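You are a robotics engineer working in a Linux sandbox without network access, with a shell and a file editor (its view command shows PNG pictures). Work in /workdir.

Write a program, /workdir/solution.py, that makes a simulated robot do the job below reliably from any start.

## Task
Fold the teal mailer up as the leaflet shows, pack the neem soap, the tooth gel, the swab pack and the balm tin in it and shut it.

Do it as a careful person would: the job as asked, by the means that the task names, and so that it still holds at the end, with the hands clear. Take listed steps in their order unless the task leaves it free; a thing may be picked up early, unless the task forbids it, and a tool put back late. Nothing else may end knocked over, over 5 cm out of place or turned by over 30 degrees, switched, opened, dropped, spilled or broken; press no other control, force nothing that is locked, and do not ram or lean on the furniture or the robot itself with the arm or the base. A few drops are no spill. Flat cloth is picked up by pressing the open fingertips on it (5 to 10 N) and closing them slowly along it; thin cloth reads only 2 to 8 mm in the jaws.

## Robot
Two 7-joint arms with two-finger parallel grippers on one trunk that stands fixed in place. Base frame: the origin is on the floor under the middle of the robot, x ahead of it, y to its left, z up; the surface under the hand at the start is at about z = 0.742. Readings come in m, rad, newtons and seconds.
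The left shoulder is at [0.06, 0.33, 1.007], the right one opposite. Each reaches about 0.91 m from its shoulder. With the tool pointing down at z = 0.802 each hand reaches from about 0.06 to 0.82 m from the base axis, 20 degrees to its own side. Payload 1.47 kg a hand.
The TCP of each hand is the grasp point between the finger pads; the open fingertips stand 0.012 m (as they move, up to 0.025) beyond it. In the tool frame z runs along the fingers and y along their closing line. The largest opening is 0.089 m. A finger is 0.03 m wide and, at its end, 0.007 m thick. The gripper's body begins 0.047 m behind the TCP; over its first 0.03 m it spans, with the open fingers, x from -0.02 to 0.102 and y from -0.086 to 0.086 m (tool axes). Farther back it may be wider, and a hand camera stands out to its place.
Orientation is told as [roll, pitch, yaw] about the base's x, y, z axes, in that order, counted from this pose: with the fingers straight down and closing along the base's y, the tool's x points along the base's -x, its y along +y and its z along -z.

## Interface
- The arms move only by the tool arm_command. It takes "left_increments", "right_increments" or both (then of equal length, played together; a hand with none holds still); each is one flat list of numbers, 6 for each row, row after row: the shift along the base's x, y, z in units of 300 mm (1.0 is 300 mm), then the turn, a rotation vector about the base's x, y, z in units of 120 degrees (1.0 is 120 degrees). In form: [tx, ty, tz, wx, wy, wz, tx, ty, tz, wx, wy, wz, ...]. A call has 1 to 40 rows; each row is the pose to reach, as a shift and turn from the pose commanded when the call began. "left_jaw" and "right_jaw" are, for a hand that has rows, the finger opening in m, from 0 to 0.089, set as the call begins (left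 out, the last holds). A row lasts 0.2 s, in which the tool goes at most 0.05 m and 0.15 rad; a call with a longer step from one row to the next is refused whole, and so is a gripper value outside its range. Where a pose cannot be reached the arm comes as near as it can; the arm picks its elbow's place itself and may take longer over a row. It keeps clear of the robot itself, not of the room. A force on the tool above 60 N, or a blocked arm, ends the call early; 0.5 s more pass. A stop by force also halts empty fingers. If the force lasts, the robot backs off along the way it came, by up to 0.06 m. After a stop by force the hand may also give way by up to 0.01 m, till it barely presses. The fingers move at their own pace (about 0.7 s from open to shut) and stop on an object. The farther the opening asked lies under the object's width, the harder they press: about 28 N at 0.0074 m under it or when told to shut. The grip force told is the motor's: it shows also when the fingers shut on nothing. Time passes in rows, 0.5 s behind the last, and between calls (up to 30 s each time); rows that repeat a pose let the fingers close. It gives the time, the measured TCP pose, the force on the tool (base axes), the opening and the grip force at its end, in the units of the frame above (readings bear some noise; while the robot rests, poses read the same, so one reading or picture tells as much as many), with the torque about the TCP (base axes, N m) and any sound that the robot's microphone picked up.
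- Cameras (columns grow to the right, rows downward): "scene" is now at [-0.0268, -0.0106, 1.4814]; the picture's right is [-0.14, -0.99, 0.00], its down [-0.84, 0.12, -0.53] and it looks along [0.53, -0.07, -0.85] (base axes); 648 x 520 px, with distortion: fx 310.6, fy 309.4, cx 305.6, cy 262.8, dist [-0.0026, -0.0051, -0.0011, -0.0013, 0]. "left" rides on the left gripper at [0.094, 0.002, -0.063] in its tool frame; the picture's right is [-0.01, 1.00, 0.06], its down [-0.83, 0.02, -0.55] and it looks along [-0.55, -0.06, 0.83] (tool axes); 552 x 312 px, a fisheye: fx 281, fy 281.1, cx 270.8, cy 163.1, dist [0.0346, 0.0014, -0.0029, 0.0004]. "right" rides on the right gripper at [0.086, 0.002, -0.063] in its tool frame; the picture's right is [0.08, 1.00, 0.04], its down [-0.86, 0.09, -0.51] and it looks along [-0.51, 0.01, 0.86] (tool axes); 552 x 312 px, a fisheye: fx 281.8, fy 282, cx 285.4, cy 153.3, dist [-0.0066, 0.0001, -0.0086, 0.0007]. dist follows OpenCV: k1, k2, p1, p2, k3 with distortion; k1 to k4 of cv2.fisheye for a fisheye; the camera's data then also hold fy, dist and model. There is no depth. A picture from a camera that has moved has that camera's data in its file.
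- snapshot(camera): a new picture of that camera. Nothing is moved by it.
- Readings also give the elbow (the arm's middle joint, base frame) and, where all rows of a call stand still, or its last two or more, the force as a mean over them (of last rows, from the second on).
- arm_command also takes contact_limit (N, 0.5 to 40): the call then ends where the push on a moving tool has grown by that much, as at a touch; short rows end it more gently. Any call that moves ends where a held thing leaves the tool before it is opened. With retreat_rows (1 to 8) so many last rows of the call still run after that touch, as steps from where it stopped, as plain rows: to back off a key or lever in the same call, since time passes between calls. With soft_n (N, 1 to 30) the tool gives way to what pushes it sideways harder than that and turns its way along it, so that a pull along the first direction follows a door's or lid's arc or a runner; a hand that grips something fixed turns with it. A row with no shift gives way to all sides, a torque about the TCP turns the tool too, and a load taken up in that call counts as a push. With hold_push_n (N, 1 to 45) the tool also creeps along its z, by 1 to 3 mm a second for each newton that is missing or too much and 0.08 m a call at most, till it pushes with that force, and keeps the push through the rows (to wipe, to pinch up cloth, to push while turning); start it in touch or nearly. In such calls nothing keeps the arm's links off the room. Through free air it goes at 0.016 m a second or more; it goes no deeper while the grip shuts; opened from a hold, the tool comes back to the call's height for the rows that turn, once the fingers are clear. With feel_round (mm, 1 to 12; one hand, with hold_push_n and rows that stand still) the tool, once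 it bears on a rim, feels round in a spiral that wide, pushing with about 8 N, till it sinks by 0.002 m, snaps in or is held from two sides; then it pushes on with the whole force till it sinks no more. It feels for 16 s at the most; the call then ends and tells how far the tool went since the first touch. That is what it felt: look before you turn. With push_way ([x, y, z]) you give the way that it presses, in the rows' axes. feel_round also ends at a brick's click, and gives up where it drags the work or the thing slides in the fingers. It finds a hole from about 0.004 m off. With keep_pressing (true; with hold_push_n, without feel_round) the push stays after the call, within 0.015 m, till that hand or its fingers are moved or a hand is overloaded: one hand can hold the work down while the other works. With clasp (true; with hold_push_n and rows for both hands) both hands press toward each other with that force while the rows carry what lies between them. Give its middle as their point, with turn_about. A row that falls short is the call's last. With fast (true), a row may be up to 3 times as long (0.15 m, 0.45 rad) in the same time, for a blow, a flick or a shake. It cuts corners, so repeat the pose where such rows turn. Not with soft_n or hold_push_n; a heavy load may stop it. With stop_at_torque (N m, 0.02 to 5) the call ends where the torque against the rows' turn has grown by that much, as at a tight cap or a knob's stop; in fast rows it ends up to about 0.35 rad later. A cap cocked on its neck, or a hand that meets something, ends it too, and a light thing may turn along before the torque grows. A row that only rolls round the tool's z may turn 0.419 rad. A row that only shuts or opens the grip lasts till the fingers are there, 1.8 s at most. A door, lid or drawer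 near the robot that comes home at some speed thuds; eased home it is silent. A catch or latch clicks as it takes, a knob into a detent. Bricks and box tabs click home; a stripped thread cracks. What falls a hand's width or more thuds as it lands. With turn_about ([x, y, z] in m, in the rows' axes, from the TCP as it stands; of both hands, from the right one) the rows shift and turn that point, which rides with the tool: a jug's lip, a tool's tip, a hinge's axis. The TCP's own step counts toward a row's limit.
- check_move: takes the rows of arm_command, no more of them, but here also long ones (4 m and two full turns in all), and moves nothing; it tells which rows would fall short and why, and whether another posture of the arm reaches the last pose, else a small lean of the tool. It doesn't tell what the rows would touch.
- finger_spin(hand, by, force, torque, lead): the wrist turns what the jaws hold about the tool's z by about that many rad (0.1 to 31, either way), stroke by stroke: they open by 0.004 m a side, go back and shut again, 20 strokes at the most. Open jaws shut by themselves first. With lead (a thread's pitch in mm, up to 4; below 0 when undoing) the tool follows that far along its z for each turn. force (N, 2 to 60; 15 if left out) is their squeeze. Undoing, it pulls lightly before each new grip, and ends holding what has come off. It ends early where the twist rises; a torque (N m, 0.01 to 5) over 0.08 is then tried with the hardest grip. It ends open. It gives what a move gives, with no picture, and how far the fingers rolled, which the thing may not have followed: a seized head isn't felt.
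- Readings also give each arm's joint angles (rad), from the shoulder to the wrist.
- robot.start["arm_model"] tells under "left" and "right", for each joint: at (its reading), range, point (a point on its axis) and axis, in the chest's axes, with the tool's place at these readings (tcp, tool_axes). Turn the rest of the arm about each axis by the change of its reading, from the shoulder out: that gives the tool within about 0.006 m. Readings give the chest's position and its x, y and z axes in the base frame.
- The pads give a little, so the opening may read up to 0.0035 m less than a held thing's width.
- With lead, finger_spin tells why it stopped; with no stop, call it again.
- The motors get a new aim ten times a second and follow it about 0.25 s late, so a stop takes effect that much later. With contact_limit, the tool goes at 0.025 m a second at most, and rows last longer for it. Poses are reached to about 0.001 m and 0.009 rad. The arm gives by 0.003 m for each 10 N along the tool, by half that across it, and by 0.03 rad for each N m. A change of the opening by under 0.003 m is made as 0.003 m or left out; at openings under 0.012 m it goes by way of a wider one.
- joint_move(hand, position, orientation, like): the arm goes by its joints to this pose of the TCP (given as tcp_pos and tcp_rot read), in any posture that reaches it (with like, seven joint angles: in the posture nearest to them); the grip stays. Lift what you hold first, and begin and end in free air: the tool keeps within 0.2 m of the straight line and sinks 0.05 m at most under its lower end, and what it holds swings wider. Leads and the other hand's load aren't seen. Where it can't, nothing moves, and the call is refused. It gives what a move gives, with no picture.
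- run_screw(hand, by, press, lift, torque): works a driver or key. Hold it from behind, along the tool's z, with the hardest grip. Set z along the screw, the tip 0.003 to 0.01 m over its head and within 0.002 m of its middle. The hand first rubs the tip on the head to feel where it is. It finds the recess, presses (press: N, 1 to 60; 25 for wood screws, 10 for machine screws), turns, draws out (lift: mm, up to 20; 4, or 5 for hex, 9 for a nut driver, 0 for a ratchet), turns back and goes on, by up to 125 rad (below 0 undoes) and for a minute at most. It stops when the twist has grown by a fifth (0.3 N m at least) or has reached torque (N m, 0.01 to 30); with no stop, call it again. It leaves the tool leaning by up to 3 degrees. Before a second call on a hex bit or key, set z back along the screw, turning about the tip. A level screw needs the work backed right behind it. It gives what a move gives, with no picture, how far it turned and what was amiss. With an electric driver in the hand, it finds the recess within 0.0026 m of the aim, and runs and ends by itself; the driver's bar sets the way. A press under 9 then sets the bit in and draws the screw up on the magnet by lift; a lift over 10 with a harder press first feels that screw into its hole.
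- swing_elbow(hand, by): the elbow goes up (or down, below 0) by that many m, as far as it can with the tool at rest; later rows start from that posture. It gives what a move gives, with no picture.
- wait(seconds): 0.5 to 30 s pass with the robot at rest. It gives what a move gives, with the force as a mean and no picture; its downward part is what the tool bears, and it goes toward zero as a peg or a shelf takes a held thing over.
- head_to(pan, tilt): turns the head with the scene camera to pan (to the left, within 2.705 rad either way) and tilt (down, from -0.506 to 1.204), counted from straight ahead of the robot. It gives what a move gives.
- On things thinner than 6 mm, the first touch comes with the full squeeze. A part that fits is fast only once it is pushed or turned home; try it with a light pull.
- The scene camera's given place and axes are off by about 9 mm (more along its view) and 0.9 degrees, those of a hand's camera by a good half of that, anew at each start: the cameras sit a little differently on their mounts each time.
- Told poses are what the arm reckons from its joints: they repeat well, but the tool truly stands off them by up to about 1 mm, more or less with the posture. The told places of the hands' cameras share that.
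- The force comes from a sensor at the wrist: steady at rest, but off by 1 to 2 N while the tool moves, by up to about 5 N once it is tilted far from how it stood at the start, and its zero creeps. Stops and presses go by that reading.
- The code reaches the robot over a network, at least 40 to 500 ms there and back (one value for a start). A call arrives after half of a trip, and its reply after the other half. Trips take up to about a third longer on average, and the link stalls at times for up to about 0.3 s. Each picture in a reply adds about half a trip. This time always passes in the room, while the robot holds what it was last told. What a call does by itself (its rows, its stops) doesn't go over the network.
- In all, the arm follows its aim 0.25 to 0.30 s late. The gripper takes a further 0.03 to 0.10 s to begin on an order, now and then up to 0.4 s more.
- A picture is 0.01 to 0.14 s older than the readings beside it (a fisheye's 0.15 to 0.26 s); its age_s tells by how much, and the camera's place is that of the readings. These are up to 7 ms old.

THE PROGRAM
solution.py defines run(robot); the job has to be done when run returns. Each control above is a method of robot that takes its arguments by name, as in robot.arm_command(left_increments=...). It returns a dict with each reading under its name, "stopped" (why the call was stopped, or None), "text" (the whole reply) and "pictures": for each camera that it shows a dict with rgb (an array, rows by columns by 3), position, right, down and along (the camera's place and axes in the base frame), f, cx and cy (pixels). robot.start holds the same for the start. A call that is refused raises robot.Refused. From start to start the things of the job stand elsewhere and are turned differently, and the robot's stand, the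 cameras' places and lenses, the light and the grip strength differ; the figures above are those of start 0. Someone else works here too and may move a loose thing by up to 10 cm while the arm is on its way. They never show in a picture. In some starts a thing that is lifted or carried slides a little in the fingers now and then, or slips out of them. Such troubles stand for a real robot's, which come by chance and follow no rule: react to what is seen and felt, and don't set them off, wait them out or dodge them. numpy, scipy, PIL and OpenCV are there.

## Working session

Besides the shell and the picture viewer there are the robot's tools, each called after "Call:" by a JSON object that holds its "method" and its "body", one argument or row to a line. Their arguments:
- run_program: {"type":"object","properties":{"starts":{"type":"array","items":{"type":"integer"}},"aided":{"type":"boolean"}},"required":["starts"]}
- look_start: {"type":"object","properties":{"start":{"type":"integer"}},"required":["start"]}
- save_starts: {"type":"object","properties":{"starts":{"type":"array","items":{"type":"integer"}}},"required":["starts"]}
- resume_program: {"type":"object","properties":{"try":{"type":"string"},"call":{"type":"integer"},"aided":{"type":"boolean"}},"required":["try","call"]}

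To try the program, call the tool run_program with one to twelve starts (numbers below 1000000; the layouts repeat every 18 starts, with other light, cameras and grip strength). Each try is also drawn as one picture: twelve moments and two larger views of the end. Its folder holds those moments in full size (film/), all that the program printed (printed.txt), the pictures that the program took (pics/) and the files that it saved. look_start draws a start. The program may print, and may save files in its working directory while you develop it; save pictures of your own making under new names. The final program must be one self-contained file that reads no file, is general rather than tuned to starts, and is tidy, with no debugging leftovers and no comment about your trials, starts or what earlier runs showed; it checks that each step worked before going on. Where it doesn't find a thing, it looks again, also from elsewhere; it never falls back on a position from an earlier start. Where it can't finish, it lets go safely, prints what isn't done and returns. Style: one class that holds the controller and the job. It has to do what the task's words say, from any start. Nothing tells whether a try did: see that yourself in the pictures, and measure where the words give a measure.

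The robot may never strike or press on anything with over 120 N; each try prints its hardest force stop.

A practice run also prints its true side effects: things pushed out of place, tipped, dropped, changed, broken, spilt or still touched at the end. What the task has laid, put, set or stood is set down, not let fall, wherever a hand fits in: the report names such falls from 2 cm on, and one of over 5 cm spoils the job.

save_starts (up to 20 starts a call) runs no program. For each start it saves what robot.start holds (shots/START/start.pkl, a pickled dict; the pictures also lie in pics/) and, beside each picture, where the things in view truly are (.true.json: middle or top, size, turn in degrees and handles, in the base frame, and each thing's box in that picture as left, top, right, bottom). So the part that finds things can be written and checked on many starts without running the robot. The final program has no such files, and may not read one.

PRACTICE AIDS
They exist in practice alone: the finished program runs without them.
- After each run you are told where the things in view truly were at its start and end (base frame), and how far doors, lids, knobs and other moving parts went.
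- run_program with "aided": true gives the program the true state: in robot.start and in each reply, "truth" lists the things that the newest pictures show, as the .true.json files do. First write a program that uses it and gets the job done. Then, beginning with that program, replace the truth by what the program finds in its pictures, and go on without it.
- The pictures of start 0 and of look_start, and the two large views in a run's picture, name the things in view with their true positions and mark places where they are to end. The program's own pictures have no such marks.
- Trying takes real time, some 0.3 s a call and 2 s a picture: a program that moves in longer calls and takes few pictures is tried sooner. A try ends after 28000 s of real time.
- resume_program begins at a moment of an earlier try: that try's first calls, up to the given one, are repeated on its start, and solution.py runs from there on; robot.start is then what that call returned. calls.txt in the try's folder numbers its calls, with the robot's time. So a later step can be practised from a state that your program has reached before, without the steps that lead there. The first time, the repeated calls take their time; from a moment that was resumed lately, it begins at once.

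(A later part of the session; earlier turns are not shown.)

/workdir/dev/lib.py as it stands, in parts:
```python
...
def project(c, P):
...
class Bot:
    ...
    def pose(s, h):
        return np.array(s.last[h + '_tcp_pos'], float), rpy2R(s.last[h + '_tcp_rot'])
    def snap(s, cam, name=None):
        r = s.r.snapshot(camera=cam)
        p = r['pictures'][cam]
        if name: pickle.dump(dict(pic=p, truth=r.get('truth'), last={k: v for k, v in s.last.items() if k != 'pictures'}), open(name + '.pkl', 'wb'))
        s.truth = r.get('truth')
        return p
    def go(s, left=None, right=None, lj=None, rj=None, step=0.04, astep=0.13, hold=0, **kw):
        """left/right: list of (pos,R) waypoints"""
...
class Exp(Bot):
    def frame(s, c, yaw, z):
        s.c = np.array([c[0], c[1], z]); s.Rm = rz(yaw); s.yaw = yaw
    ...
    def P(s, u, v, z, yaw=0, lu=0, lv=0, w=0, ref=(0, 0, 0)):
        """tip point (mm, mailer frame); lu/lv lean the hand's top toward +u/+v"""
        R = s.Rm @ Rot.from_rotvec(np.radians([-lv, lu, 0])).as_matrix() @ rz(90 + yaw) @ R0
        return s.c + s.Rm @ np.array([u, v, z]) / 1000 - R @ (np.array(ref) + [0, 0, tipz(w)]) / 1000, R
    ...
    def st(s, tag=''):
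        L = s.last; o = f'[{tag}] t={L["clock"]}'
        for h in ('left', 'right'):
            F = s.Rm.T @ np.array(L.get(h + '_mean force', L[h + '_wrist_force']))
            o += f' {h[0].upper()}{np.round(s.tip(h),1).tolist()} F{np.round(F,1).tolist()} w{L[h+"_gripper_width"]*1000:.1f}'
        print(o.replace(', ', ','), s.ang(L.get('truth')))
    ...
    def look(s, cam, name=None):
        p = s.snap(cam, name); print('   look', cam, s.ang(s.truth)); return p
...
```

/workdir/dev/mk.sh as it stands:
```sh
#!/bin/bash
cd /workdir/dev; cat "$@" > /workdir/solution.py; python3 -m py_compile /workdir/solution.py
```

Call:
{"method": "resume_program", "body": {
  "try": "011_start0",
  "call": 21,
  "aided": true
}}

```text
start 0: the program ran to its end; ended at 139 s after 28 calls; force stops 0; side effects: parcel is still touched; picture: runs/012_start0/film.png
truly, at the start (base frame, m): teal mailer middle [0.463, 0.013, 0.744], turned -100.0 degrees; neem soap middle [0.455, -0.401, 0.753], turned 117.0 degrees; teal mailer inside top [0.467, 0.012, 0.745], turned -100.0 degrees; tooth gel middle [0.404, 0.303, 0.753], turned -53.0 degrees; swab pack middle [0.54, -0.229, 0.751], turned -70.0 degrees; balm tin middle [0.566, 0.267, 0.752], turned 33.0 degrees; teal mailer right wall top middle [0.438, -0.136, 0.744], turned to 0.0 degrees (shut 90.0, open 0.0); teal mailer right inner wall middle [0.434, -0.163, 0.744], turned to 0.0 degrees (shut 90.0, open 0.0); teal mailer right outer wall middle [0.443, -0.109, 0.744], turned to 0.0 degrees (shut 90.0, open 0.0); teal mailer right back ear middle [0.518, -0.116, 0.744], turned to 0.0 degrees (shut 90.0, open 0.0); teal mailer right front ear middle [0.369, -0.091, 0.744], turned to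 -0.0 degrees (shut 90.0, open 0.0); teal mailer left front ear middle [0.408, 0.141, 0.744], turned to -0.0 degrees (shut 90.0, open 0.0); teal mailer left inner wall middle [0.493, 0.188, 0.744], turned to 0.0 degrees (shut 90.0, open 0.0); teal mailer left wall top middle [0.488, 0.161, 0.744], turned to 0.0 degrees (shut 90.0, open 0.0); teal mailer left outer wall middle [0.483, 0.134, 0.744], turned to 0.0 degrees (shut 90.0, open 0.0); teal mailer right lid wing middle [0.597, -0.116, 0.744], turned to 0.0 degrees (shut 90.0, open 0.0)
truly, at the end (base frame, m): teal mailer middle [0.409, 0.009, 0.744], turned -88.0 degrees; neem soap middle [0.455, -0.401, 0.753], turned 117.0 degrees; teal mailer inside top [0.413, 0.009, 0.745], turned -88.0 degrees; tooth gel middle [0.404, 0.303, 0.753], turned -53.0 degrees; swab pack middle [0.54, -0.229, 0.751], turned -70.0 degrees; balm tin middle [0.566, 0.267, 0.752], turned 33.0 degrees; teal mailer front wall middle [0.333, 0.006, 0.75], turned to 14.0 degrees (shut 90.0, open 0.0); teal mailer back wall middle [0.486, 0.012, 0.744], turned to 0.0 degrees (shut 90.0, open 0.0); teal mailer left outer wall middle [0.405, 0.132, 0.744], turned to 0.1 degrees (shut 90.0, open 0.0); teal mailer right front ear middle [0.339, -0.111, 0.75], turned to 0.0 degrees (shut 90.0, open 0.0); teal mailer left back ear middle [0.481, 0.129, 0.744], turned to 0.1 degrees (shut 90.0, open 0.0); teal mailer left front ear middle [0.33, 0.124, 0.75], turned to 0.0 degrees (shut 90.0, open 0.0); teal mailer left wall top middle [0.404, 0.16, 0.744], turned to -0.0 degrees (shut 90.0, open 0.0); teal mailer right outer wall middle [0.414, -0.114, 0.744], turned to 0.1 degrees (shut 90.0, open 0.0); teal mailer lid middle [0.562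, 0.015, 0.744], turned to -0.0 degrees (shut 90.0, open 0.0); teal mailer right back ear middle [0.489, -0.106, 0.744], turned to 0.1 degrees (shut 90.0, open 0.0)
truly, parts that move: teal mailer right wall top turns from 90 (shut) to 0 (open) degrees: 0 at the start, 0 to 0 on the way, -0 at the end; teal mailer right inner wall turns from 90 (shut) to 0 (open) degrees: 0 at the start, 0 to 0 on the way, 0 at the end; teal mailer right outer wall turns from 90 (shut) to 0 (open) degrees: 0 at the start, 0 to 0.1 on the way, 0.1 at the end; teal mailer right back ear turns from 90 (shut) to 0 (open) degrees: 0 at the start, 0 to 0.1 on the way, 0.1 at the end; teal mailer right front ear turns from 90 (shut) to 0 (open) degrees: -0 at the start, -0 to -0 on the way, 0 at the end; teal mailer left front ear turns from 90 (shut) to 0 (open) degrees: -0 at the start, -0 to -0 on the way, 0 at the end; teal mailer left inner wall turns from 90 (shut) to 0 (open) degrees: 0 at the start, 0 to 0 on the way, 0 at the end; teal mailer left wall top turns from 90 (shut) to 0 (open) degrees: 0 at the start, 0 to 0 on the way, -0 at the end
```

```bash
cd /workdir && d=$(ls -d runs/* | tail -1); cat $d/log.txt | sed '2,$s/t=.* R\[/R[/'
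```

```text
[] t=41.3 L[-3.0,22.6,4.6] F[-2.2,-2.2,23.7] w0.0 R[19.8,-124.6,9.0] F[0.1,0.3,0.5] w0.0 M[0, 0, 2] y0 t0 FW=15
[] R[19.5,-115.1,8.0] F[0.0,-2.9,0.3] w0.0 M[0, 0, 2] y0 t0 FW=15
[bend25] R[19.6,-114.0,10.5] F[0.4,-10.9,2.2] w0.0 M[0, 0, 2] y0 t0 FW=18
[bend40] R[19.4,-106.1,21.1] F[0.7,-10.2,1.4] w0.0 M[0, 4, 2] y1 t0 FW=32
[bend60] R[19.6,-86.9,32.8] F[0.0,-0.2,0.0] w0.0 M[1, 12, 2] y2 t0 FW=14
[free] R[19.8,-115.3,29.9] F[0.1,-0.2,0.3] w0.0 M[1, 12, 2] y2 t0 FW=14
[bend75] R[19.9,-75.0,37.6] F[-0.1,0.0,0.1] w0.0 M[1, 12, 2] y2 t0 FW=14
[free] R[19.4,-115.1,30.5] F[0.1,-0.3,0.2] w0.0 M[1, 12, 2] y2 t0 FW=14
[bend90] R[19.4,-65.2,38.5] F[0.1,-0.1,0.3] w0.0 M[1, 12, 2] y2 t0 FW=14
[free] R[19.4,-114.9,30.3] F[0.0,-0.1,0.2] w0.0 M[1, 12, 2] y2 t0 FW=14
[bend105] R[19.7,-55.7,36.9] F[0.0,0.0,0.1] w0.0 M[1, 12, 2] y2 t0 FW=14
[wait] R[19.7,-55.7,36.9] F[0.1,-0.1,0.2] w0.0 M[1, 12, 2] y2 t0 FW=14
[free] R[19.5,-114.8,30.0] F[0.2,-0.2,0.2] w0.0 M[1, 12, 2] y2 t0 FW=14
[bend120] R[19.4,-46.4,32.9] F[-0.1,-0.2,0.2] w0.0 M[1, 12, 2] y2 t0 FW=14
[free] R[19.6,-115.1,29.9] F[0.2,-0.3,0.3] w0.0 M[1, 12, 2] y2 t0 FW=14
[bend135] R[19.7,-38.1,27.0] F[0.1,-0.3,0.2] w0.0 M[1, 12, 2] y2 t0 FW=14
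[free] R[19.6,-114.7,30.3] F[0.2,-0.2,0.1] w0.0 M[1, 12, 2] y2 t0 FW=14
[bend145] R[19.4,-34.3,21.8] F[0.1,0.0,0.2] w0.0 M[1, 12, 2] y2 t0 FW=14
[free] R[19.6,-114.9,30.2] F[0.1,-0.3,0.3] w0.0 M[1, 12, 2] y2 t0 FW=14
   look right M[1, 12, 2] y2 t0 FW=14
[wait] R[19.5,-114.7,30.3] F[0.1,-0.1,0.2] w0.0 M[1, 12, 2] y2 t0 FW=14
[wait] R[19.5,-114.7,30.3] F[0.1,-0.1,0.1] w0.0 M[1, 12, 2] y2 t0 FW=14
```

```bash
cd /workdir && cat > dev/e3.py <<'E'
def run(robot):
    b = Exp(robot); P = b.P
    b.frame([0.397, 0.010], -90.1, 0.7423)
    U = 15
    def W(a, d=12):
        r = np.radians(a); phi = min(max(a + 15, 55), 90)
        if a <= 80: return P(U, -52.4 - 48.5 * np.cos(r), 1.5 + 48.5 * np.sin(r), lu=15, lv=phi - 90, ref=(-15, 0, -d))
        return P(U, -52.4 - 38 * np.cos(r), 1.5 + 38 * np.sin(r), lu=15, ref=(-15, 0, 0))
    b.go(right=P(U, -115, 8, lu=15, lv=-35, ref=(-15, 0, -12)), step=0.01); b.st()
    for a in (20, 40, 60):
        b.go(right=[W(a - 10), W(a)], hold=2, step=0.01); b.st(f'bend{a}')
    for a in (60, 75, 90, 105, 120, 135, 150):
        b.go(right=[W(x) for x in range(a - 40, a + 1, 10)], hold=2, step=0.01); b.st(f'bend{a}')
        if a == 105:
            b.last = robot.wait(seconds=10); b.st('wait')
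        b.go(right=[W(x) for x in range(a - 10, a - 51, -10)], hold=2, step=0.01); b.st(f'free')
    b.look('right')
    for k in range(2):
        b.last = robot.wait(seconds=20); b.st('wait')
E
dev/mk.sh lib.py e3.py
```

```text
(no output)
```

Call:
{"method": "resume_program", "body": {
  "try": "011_start0",
  "call": 21,
  "aided": true
}}

```text
start 0: the program ran to its end; ended at 140 s after 22 calls; force stops 0; side effects: parcel is still touched; parcel front is still touched; picture: runs/013_start0/film.png
truly, at the start (base frame, m): teal mailer middle [0.463, 0.013, 0.744], turned -100.0 degrees; neem soap middle [0.455, -0.401, 0.753], turned 117.0 degrees; teal mailer inside top [0.467, 0.012, 0.745], turned -100.0 degrees; tooth gel middle [0.404, 0.303, 0.753], turned -53.0 degrees; swab pack middle [0.54, -0.229, 0.751], turned -70.0 degrees; balm tin middle [0.566, 0.267, 0.752], turned 33.0 degrees; teal mailer right wall top middle [0.438, -0.136, 0.744], turned to 0.0 degrees (shut 90.0, open 0.0); teal mailer right inner wall middle [0.434, -0.163, 0.744], turned to 0.0 degrees (shut 90.0, open 0.0); teal mailer right outer wall middle [0.443, -0.109, 0.744], turned to 0.0 degrees (shut 90.0, open 0.0); teal mailer right back ear middle [0.518, -0.116, 0.744], turned to 0.0 degrees (shut 90.0, open 0.0); teal mailer right front ear middle [0.369, -0.091, 0.744], turned to -0.0 degrees (shut 90.0, open 0.0); teal mailer left front ear middle [0.408, 0.141, 0.744], turned to -0.0 degrees (shut 90.0, open 0.0); teal mailer left inner wall middle [0.493, 0.188, 0.744], turned to 0.0 degrees (shut 90.0, open 0.0); teal mailer left wall top middle [0.488, 0.161, 0.744], turned to 0.0 degrees (shut 90.0, open 0.0); teal mailer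 left outer wall middle [0.483, 0.134, 0.744], turned to 0.0 degrees (shut 90.0, open 0.0); teal mailer right lid wing middle [0.597, -0.116, 0.744], turned to 0.0 degrees (shut 90.0, open 0.0)
truly, at the end (base frame, m): teal mailer middle [0.398, 0.01, 0.744], turned -90.0 degrees; neem soap middle [0.455, -0.401, 0.753], turned 117.0 degrees; teal mailer inside top [0.402, 0.01, 0.745], turned -90.0 degrees; tooth gel middle [0.404, 0.303, 0.753], turned -53.0 degrees; swab pack middle [0.54, -0.229, 0.751], turned -70.0 degrees; balm tin middle [0.566, 0.267, 0.752], turned 33.0 degrees; teal mailer front wall middle [0.35, 0.01, 0.768], turned to 101.6 degrees (shut 90.0, open 0.0); teal mailer back wall middle [0.475, 0.01, 0.744], turned to 0.0 degrees (shut 90.0, open 0.0); teal mailer right front ear middle [0.348, -0.108, 0.767], turned to -6.9 degrees (shut 90.0, open 0.0); teal mailer left outer wall middle [0.398, 0.133, 0.744], turned to 0.0 degrees (shut 90.0, open 0.0); teal mailer left back ear middle [0.473, 0.127, 0.744], turned to 0.1 degrees (shut 90.0, open 0.0); teal mailer left front ear middle [0.347, 0.127, 0.767], turned to -6.9 degrees (shut 90.0, open 0.0); teal mailer lid middle [0.55, 0.01, 0.744], turned to -0.0 degrees (shut 90.0, open 0.0); teal mailer right outer wall middle [0.398, -0.113, 0.744], turned to 0.0 degrees (shut 90.0, open 0.0); teal mailer left wall top middle [0.398, 0.161, 0.744], turned to -0.0 degrees (shut 90.0, open 0.0); teal mailer right back ear middle [0.474, -0.108, 0.744], turned to 0.0 degrees (shut 90.0, open 0.0)
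truly, parts that move: teal mailer right wall top turns from 90 (shut) to 0 (open) degrees: 0 at the start, 0 to 0 on the way, -0 at the end; teal mailer right inner wall turns from 90 (shut) to 0 (open) degrees: 0 at the start, 0 to 0 on the way, 0 at the end; teal mailer right outer wall turns from 90 (shut) to 0 (open) degrees: 0 at the start, 0 to 0 on the way, 0 at the end; teal mailer right back ear turns from 90 (shut) to 0 (open) degrees: 0 at the start, 0 to 0 on the way, 0 at the end; teal mailer right front ear turns from 90 (shut) to 0 (open) degrees: -0 at the start, -19.6 to -0 on the way, -6.9 at the end; teal mailer left front ear turns from 90 (shut) to 0 (open) degrees: -0 at the start, -19.6 to -0 on the way, -6.9 at the end; teal mailer left inner wall turns from 90 (shut) to 0 (open) degrees: 0 at the start, 0 to 0 on the way, 0 at the end; teal mailer left wall top turns from 90 (shut) to 0 (open) degrees: 0 at the start, 0 to 0 on the way, -0 at the end
```

```bash
cd /workdir && d=$(ls -d runs/* | tail -1); cat $d/log.txt | sed '2,$s/t=.* R\[/R[/'
```

```text
[] t=40.7 L[-2.9,22.8,4.7] F[-1.3,-2.0,23.4] w0.0 R[10.0,-120.3,-9.6] F[0.2,-0.4,0.3] w0.0 M[0, 0, 2] y0 t0 FW=15
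[bend20] R[10.3,-104.6,-0.5] F[-0.3,-2.6,0.1] w0.0 M[0, 0, 2] y0 t0 FW=21
[bend40] R[10.4,-97.0,14.1] F[-0.2,-4.4,-2.7] w0.0 M[0, 0, 2] y0 t0 FW=40
[bend60] R[10.9,-90.1,27.4] F[-1.2,-5.1,-0.9] w0.0 M[0, 0, 2] y0 t0 FW=59
[bend60] R[11.0,-90.8,27.2] F[-1.1,-4.0,-1.5] w0.0 M[0, 0, 2] y0 t0 FW=58
[free] R[9.5,-105.7,-7.5] F[0.4,-0.2,0.1] w0.0 M[0, 0, 2] y0 t0 FW=29
[bend75] R[11.4,-81.6,36.9] F[0.7,-4.2,-0.6] w0.0 M[0, 1, 2] y0 t0 FW=73
[free] R[9.7,-102.0,4.4] F[0.4,-0.4,0.2] w0.0 M[0, 1, 2] y0 t0 FW=36
[bend90] R[13.6,-69.6,39.3] F[-0.9,-4.1,-0.4] w0.0 M[0, 1, 2] y0 t0 FW=88
[free] R[10.0,-95.0,15.0] F[0.4,-0.0,0.1] w0.0 M[0, 1, 2] y0 t0 FW=44
[bend105] R[13.9,-60.6,38.9] F[0.3,-5.1,0.5] w0.0 M[0, 1, 2] y0 t0 FW=102
[wait] R[13.9,-60.1,38.8] F[0.2,-4.6,0.2] w0.0 M[0, 1, 2] y0 t0 FW=103
[free] R[10.6,-89.9,25.7] F[0.5,-0.3,-0.1] w0.0 M[0, 1, 2] y0 t0 FW=60
[bend120] R[13.9,-49.5,34.6] F[0.5,-3.9,2.0] w0.0 M[0, 1, 2] y0 t0 FW=120
[free] R[10.9,-83.0,34.6] F[-0.1,-0.7,0.1] w0.0 M[0, 1, 2] y0 t0 FW=71
[bend135] R[14.0,-42.1,29.1] F[0.3,-4.7,3.1] w0.0 M[0, 1, 2] y0 t0 FW=134
[free] R[14.1,-70.8,39.5] F[0.1,-0.9,0.2] w0.0 M[0, 1, 2] y0 t0 FW=87 Lfe=-1 Rfe=-1
[bend150] R[13.1,-38.0,24.0] F[3.2,-10.8,14.1] w0.0 M[0, 1, 2] y0 t0 FW=144 Lfe=-20 Rfe=-20
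[free] R[14.6,-60.6,39.0] F[-0.1,-1.3,0.5] w0.0 M[0, 1, 2] y0 t0 FW=102 Lfe=-7 Rfe=-7
   look right M[0, 1, 2] y0 t0 FW=102 Lfe=-7 Rfe=-7
[wait] R[14.6,-60.7,38.9] F[0.2,-1.3,0.4] w0.0 M[0, 1, 2] y0 t0 FW=102 Lfe=-7 Rfe=-7
[wait] R[14.6,-60.7,38.9] F[0.1,-1.3,0.3] w0.0 M[0, 1, 2] y0 t0 FW=102 Lfe=-7 Rfe=-7
```

```bash
cd /workdir
python3 - <<'E'
import sys; sys.path.insert(0,'/workdir/dev')
import os; os.chdir('/workdir/tmp')
from lib import *
from builtins import print
import json
ims=[]
for i in range(18):
    s=pickle.load(open(f'/workdir/shots/{i}/start.pkl','rb')); c=s['pictures']['scene']
    T=json.load(open(f'/workdir/shots/{i}/pics/000_scene.true.json'))['things']; z=T[0]['foot_top_z'][0]
    Y,X=np.meshgrid(np.arange(0.6,-0.6,-0.004),np.arange(1.0,0.1,-0.004))
    m=project(c,np.stack([X,Y,X*0+z],-1)).astype(np.float32)
    im=cv2.remap(c['rgb'][...,::-1],m[...,0],m[...,1],cv2.INTER_LINEAR).copy()
    for x in (0.3,0.4,0.5,0.7,0.8,0.9): im[int((1-x)/0.004),::4]=255; cv2.putText(im,str(x),(0,int((1-x)/0.004)),0,0.35,(0,255,255))
    im[::4,150]=255; cv2.putText(im,str(i),(270,215),0,0.5,(0,0,255))
    ims.append(im)
cv2.imwrite('a.png',np.vstack([np.hstack(ims[i:i+6]) for i in (0,6,12)]))
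E
```

```text
(no output)
```

View /workdir/tmp/a.png

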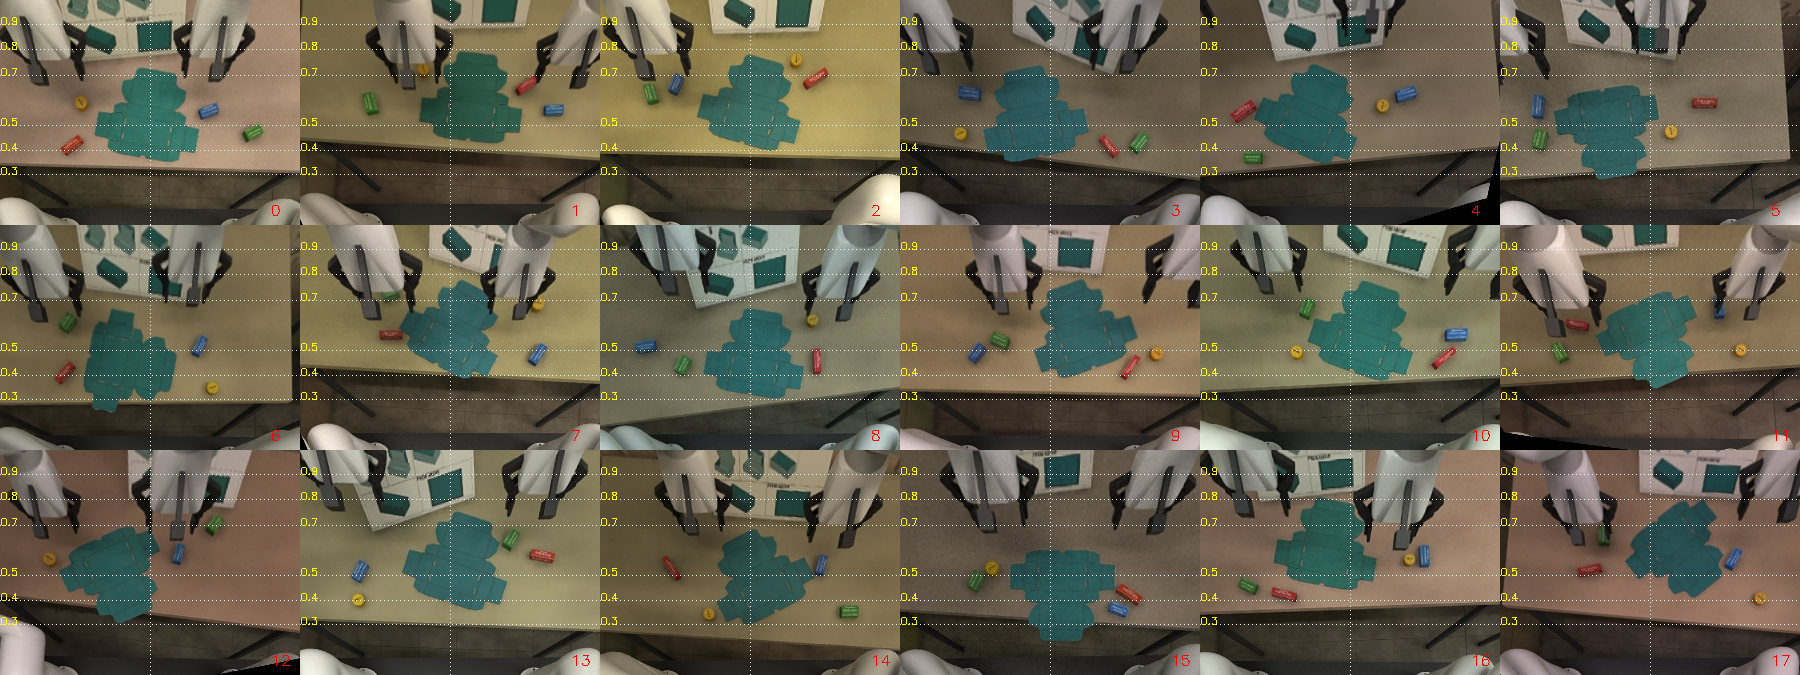

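```bash
cd /workdir && ls && cat dev/lib.py && ls dev runs && cat dev/e3.py
```

```text
__pycache__
dev
pics
runs
shots
solution.py
start0
tmp
import numpy as np, cv2, pickle, time
from scipy.spatial.transform import Rotation as Rot, Slerp
np.set_printoptions(precision=4, suppress=True, linewidth=200)
R0 = np.diag([-1.0, 1.0, -1.0])
def rx(a): return Rot.from_euler('x', a, degrees=True).as_matrix()
def ry(a): return Rot.from_euler('y', a, degrees=True).as_matrix()
def rz(a): return Rot.from_euler('z', a, degrees=True).as_matrix()
def rpy2R(r): return Rot.from_euler('xyz', r).as_matrix() @ R0
def R2rpy(R): return Rot.from_matrix(R @ R0.T).as_euler('xyz')
def project(c, P):
    P = np.asarray(P, float)
    d = P - c['position']
    x, y, z = d @ np.asarray(c['right']), d @ np.asarray(c['down']), d @ np.asarray(c['along'])
    k = c['dist']
    if c['model'] == 'fisheye':
        r = np.hypot(x, y) + 1e-12
        t = np.arctan2(r, z); t2 = t * t
        s = t * (1 + t2 * (k[0] + t2 * (k[1] + t2 * (k[2] + t2 * k[3])))) / r
        u, v = x * s, y * s
    else:
        z = np.maximum(z, 1e-3)
        a, b = x / z, y / z; r2 = a * a + b * b
        g = 1 + r2 * (k[0] + r2 * (k[1] + r2 * k[4]))
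        u = a * g + 2 * k[2] * a * b + k[3] * (r2 + 2 * a * a)
        v = b * g + k[2] * (r2 + 2 * b * b) + 2 * k[3] * a * b
    return np.stack([c['cx'] + c['f'] * u, c['cy'] + c['fy'] * v], -1)
def rays(c, px):
    px = np.asarray(px, float).reshape(-1, 1, 2)
    K = np.array([[c['f'], 0, c['cx']], [0, c['fy'], c['cy']], [0, 0, 1.]])
    if c['model'] == 'fisheye':
        n = cv2.fisheye.undistortPoints(px, K, np.asarray(c['dist'], float))
    else:
        n = cv2.undistortPoints(px, K, np.asarray(c['dist'], float))
    n = n.reshape(-1, 2)
    d = n[:, :1] * np.asarray(c['right']) + n[:, 1:] * np.asarray(c['down']) + np.asarray(c['along'])
    return d / np.linalg.norm(d, axis=1, keepdims=True)
def on_plane(c, px, z):
    d = rays(c, px); p = np.asarray(c['position'])
    return p + d * ((z - p[2]) / d[:, 2:])

class Bot:
    def __init__(s, robot):
        s.r = robot; s.last = robot.start; s.n = 0
        s.sync()
    def sync(s, hands=('left', 'right')):
        if not hasattr(s, 'cmd'): s.cmd = {}
        for h in hands: s.cmd[h] = s.pose(h)
    def pose(s, h):
        return np.array(s.last[h + '_tcp_pos'], float), rpy2R(s.last[h + '_tcp_rot'])
    def snap(s, cam, name=None):
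        r = s.r.snapshot(camera=cam)
        p = r['pictures'][cam]
        if name: pickle.dump(dict(pic=p, truth=r.get('truth'), last={k: v for k, v in s.last.items() if k != 'pictures'}), open(name + '.pkl', 'wb'))
        s.truth = r.get('truth')
        return p
    def go(s, left=None, right=None, lj=None, rj=None, step=0.04, astep=0.13, hold=0, **kw):
        """left/right: list of (pos,R) waypoints"""
        W = {h: ([w] if isinstance(w, tuple) else list(w)) for h, w in (('left', left), ('right', right)) if w is not None}
        for h, j in (('left', lj), ('right', rj)):
            if j is not None and h not in W: W[h] = [s.cmd[h]]
        m = max(len(w) for w in W.values())
        for h in W: W[h] = [s.cmd[h]] + W[h] + [W[h][-1]] * (m - len(W[h]))
        rows = {h: [] for h in W}
        for i in range(m):
            n = 1
            for h in W:
                (p0, A), (p1, B) = W[h][i], W[h][i + 1]
                n = max(n, int(np.ceil(np.linalg.norm(np.array(p1) - p0) / step - 1e-6)), int(np.ceil(Rot.from_matrix(B @ A.T).magnitude() / astep - 1e-6)))
            for h in W:
                (p0, A), (p1, B) = W[h][i], W[h][i + 1]
                rv = Rot.from_matrix(B @ A.T).as_rotvec()
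                for k in range(1, n + 1):
                    rows[h].append((np.array(p0) + (np.array(p1) - p0) * k / n, Rot.from_rotvec(rv * k / n).as_matrix() @ A))
        for h in rows: rows[h] += [rows[h][-1]] * hold
        N = len(next(iter(rows.values())))
        for a in range(0, N, 40):
            args = dict(kw)
            for h in rows:
                p0, A = s.cmd[h]
                args[h + '_increments'] = [float(v) for p, B in rows[h][a:a + 40] for v in np.r_[(p - p0) / 0.3, Rot.from_matrix(B @ A.T).as_rotvec() / np.radians(120)]]
            if lj is not None: args['left_jaw'] = lj
            if rj is not None: args['right_jaw'] = rj
            s.last = s.r.arm_command(**args)
            if s.last['stopped']:
                print('STOPPED', s.last['stopped']); s.sync(rows); break
            for h in rows: s.cmd[h] = rows[h][a:a + 40][-1]
            if 'hold_push_n' in kw or 'soft_n' in kw: s.sync(rows)
            ex = [l for l in s.last['text'].splitlines() if not l.startswith(('clock', 'left_', 'right_', 'chest', 'head', 'left joints', 'right joints', 'stops so far'))]
            if ex: print('   TEXT', ex)
            for h in rows:
                e = np.linalg.norm(s.pose(h)[0] - s.cmd[h][0]); a = Rot.from_matrix(s.pose(h)[1] @ s.cmd[h][1].T).magnitude()
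                if h + ' hand out of reach' in s.last['text']:
                    print('   SHORT', h, round(e * 1000, 1), round(a, 3), s.last[h + '_joint angles']); s.sync([h])
        return s.last
    def rep(s, tag=''):
        L = s.last
        print(f"[{tag}] t={L['clock']}", *[f"| {h[0].upper()} err={np.round((s.pose(h)[0]-s.cmd[h][0])*1000,1).tolist()} {np.degrees(Rot.from_matrix(s.pose(h)[1]@s.cmd[h][1].T).magnitude()):.1f}d F={L[h+'_wrist_force']} w={L[h+'_gripper_width']*1000:.1f} g={L[h+'_grip_force']}" for h in ('left', 'right')])

def tipz(w): return -29.9 + np.sqrt(55.0 ** 2 - (w / 2 - 9.0) ** 2)
SH = {'front wall': 'FW', 'back wall': 'BW', 'lid': 'LID', 'tuck flap': 'TUCK', 'front ear': 'fe', 'back ear': 'be', 'outer wall': 'ow', 'wall top': 'wt', 'inner wall': 'iw', 'lid wing': 'wg'}
class Exp(Bot):
    def frame(s, c, yaw, z):
        s.c = np.array([c[0], c[1], z]); s.Rm = rz(yaw); s.yaw = yaw
    def frame_truth(s, z):
        m = [t for t in s.last['truth'] if t['name'] == 'teal mailer'][0]
        s.frame(m['centre'], m['yaw'], z)
    def P(s, u, v, z, yaw=0, lu=0, lv=0, w=0, ref=(0, 0, 0)):
        """tip point (mm, mailer frame); lu/lv lean the hand's top toward +u/+v"""
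        R = s.Rm @ Rot.from_rotvec(np.radians([-lv, lu, 0])).as_matrix() @ rz(90 + yaw) @ R0
        return s.c + s.Rm @ np.array([u, v, z]) / 1000 - R @ (np.array(ref) + [0, 0, tipz(w)]) / 1000, R
    def tip(s, h):
        p, R = s.pose(h)
        return s.Rm.T @ (p - s.c) * 1000 + s.Rm.T @ R @ [0, 0, tipz(s.last[h + '_gripper_width'] * 1000)]
    def st(s, tag=''):
        L = s.last; o = f'[{tag}] t={L["clock"]}'
        for h in ('left', 'right'):
            F = s.Rm.T @ np.array(L.get(h + '_mean force', L[h + '_wrist_force']))
            o += f' {h[0].upper()}{np.round(s.tip(h),1).tolist()} F{np.round(F,1).tolist()} w{L[h+"_gripper_width"]*1000:.1f}'
        print(o.replace(', ', ','), s.ang(L.get('truth')))
    def ang(s, T):
        o = []; m = ''
        for t in T or []:
            n = t['name']
            if n == 'teal mailer':
                m = f"M{np.round(s.Rm.T@(np.array(t['centre'])-s.c)*1000).astype(int).tolist()} y{t['yaw']-s.yaw:.0f} t{t['tilt']} "
            if 'now' in t:
                n = n[12:]; k = ''
                if n.startswith(('left', 'right')): k = n[0].upper(); n = n.split(' ', 1)[1]
                if abs(t['now']) > 0.5: o.append(f"{k}{SH[n]}={t['now']:.0f}")
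        return m + ' '.join(sorted(o))
    def look(s, cam, name=None):
        p = s.snap(cam, name); print('   look', cam, s.ang(s.truth)); return p
import builtins
_log = open('log.txt', 'w')
def print(*a):
    builtins.print(*a, file=_log, flush=True)
dev:
e1.py
e2.py
e3.py
lib.py
mk.sh
mont.py

runs:
002_start0
003_start0
004_start0
005_start0
006_start0
007_start0
008_start0
009_start0
010_start0
011_start0
012_start0
013_start0
def run(robot):
    b = Exp(robot); P = b.P
    b.frame([0.397, 0.010], -90.1, 0.7423)
    U = 15
    def W(a, d=12):
        r = np.radians(a); phi = min(max(a + 15, 55), 90)
        if a <= 80: return P(U, -52.4 - 48.5 * np.cos(r), 1.5 + 48.5 * np.sin(r), lu=15, lv=phi - 90, ref=(-15, 0, -d))
        return P(U, -52.4 - 38 * np.cos(r), 1.5 + 38 * np.sin(r), lu=15, ref=(-15, 0, 0))
    b.go(right=P(U, -115, 8, lu=15, lv=-35, ref=(-15, 0, -12)), step=0.01); b.st()
    for a in (20, 40, 60):
        b.go(right=[W(a - 10), W(a)], hold=2, step=0.01); b.st(f'bend{a}')
    for a in (60, 75, 90, 105, 120, 135, 150):
        b.go(right=[W(x) for x in range(a - 40, a + 1, 10)], hold=2, step=0.01); b.st(f'bend{a}')
        if a == 105:
            b.last = robot.wait(seconds=10); b.st('wait')
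        b.go(right=[W(x) for x in range(a - 10, a - 51, -10)], hold=2, step=0.01); b.st(f'free')
    b.look('right')
    for k in range(2):
        b.last = robot.wait(seconds=20); b.st('wait')
```

View /workdir/start0/pics/000_scene.png

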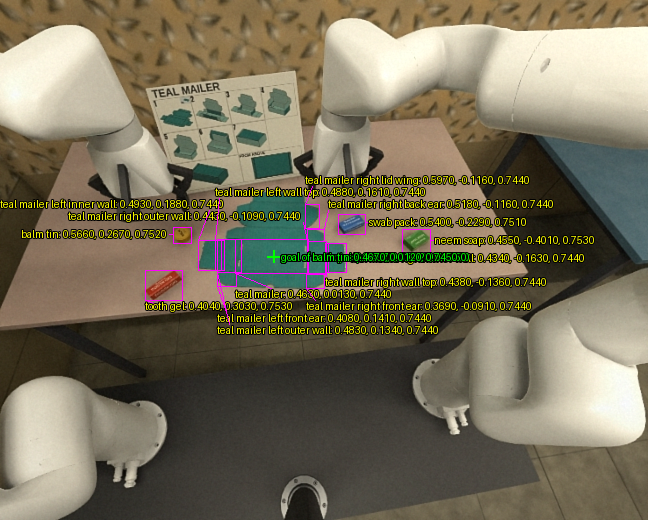

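```bash
cd /workdir && ls tmp | head -50; cat dev/mk.sh; cat > tmp/top.py <<'E'
import sys; sys.path.insert(0,'/workdir/dev')
from lib import *
from builtins import print
import json
ims=[]
for k in range(18):
    st=pickle.load(open(f'/workdir/shots/{k}/start.pkl','rb')); c=st['pictures']['scene']
    X,Y=np.meshgrid(np.arange(1.0,0.0,-0.004),np.arange(0.72,-0.72,-0.004),indexing='ij')
    px=project(c,np.stack([X,Y,X*0+0.742],-1)).astype(np.float32)
    im=cv2.remap(c['rgb'],px[...,0],px[...,1],cv2.INTER_LINEAR)
    im=(255*(im/255.)**0.7).astype(np.uint8)
    for x in (0.1,0.2,0.3,0.4): cv2.line(im,(170,int((1-x)/0.004)),(190,int((1-x)/0.004)),(255,255,0),1)
    cv2.putText(im,str(k),(5,20),0,0.7,(255,255,0),2)
    ims.append(im)
M=np.vstack([np.hstack(ims[i*5:i*5+5]+[ims[0]*0]*(5-len(ims[i*5:i*5+5]))) for i in range(4)])
cv2.imwrite('/workdir/tmp/top.png',M[...,::-1])
E
cd tmp && python top.py; cat ../shots/0/pics/*scene*.true.json | head -c 1500
```

```text
a.png
b.png
log.txt
m0.png
m1.png
#!/bin/bash
cd /workdir/dev; cat "$@" > /workdir/solution.py; python3 -m py_compile /workdir/solution.py
{"time_s": 0.0, "things": [{"name": "teal mailer", "centre": [0.463, 0.013, 0.744], "size": [0.196, 0.105, 0.003], "yaw": -100.0, "tilt": 0, "foot_top_z": [0.742, 0.745], "box": [235, 239, 308, 273]}, {"name": "neem soap", "centre": [0.455, -0.401, 0.753], "size": [0.064, 0.04, 0.021], "yaw": 117.0, "tilt": 0, "foot_top_z": [0.742, 0.764], "box": [402, 229, 430, 252]}, {"name": "teal mailer inside", "top": [0.467, 0.012, 0.745], "size": [0.152, 0.078], "yaw": -100.0}, {"name": "tooth gel", "centre": [0.404, 0.303, 0.753], "size": [0.087, 0.026, 0.021], "yaw": -53.0, "tilt": 0, "foot_top_z": [0.742, 0.764], "box": [145, 270, 182, 300]}, {"name": "swab pack", "centre": [0.54, -0.229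, 0.751], "size": [0.073, 0.034, 0.017], "yaw": -70.0, "tilt": 0, "foot_top_z": [0.742, 0.76], "box": [338, 214, 365, 234]}, {"name": "balm tin", "centre": [0.566, 0.267, 0.752], "size": [0.049, 0.049, 0.019], "yaw": 33.0, "tilt": 0, "foot_top_z": [0.742, 0.761], "box": [173, 227, 191, 243]}, {"name": "teal mailer right wall top", "centre": [0.438, -0.136, 0.744], "moves": "turns", "axis": [-0.99, 0.17, 0.0], "pivot": [0.439, -0.133, 0.744], "now": 0.0, "shut_open": [90.0, 0.0], "box": [325, 243, 328, 272]}, {"name": "teal mailer right inner wall", "centre": [0.434, -0.163, 0.744], "handles": [[0.431, -0.179, 0.744]], "moves": "turns", "axis": [-0.99, 0.17, 0.0], "pivot": [0.438, -0.139, 0.744], "now": 0.0, "shut_open": [90.0, 0.0], "box": [328, 243, 346, 272]}, {"name": "teal mailer right outer wall
```

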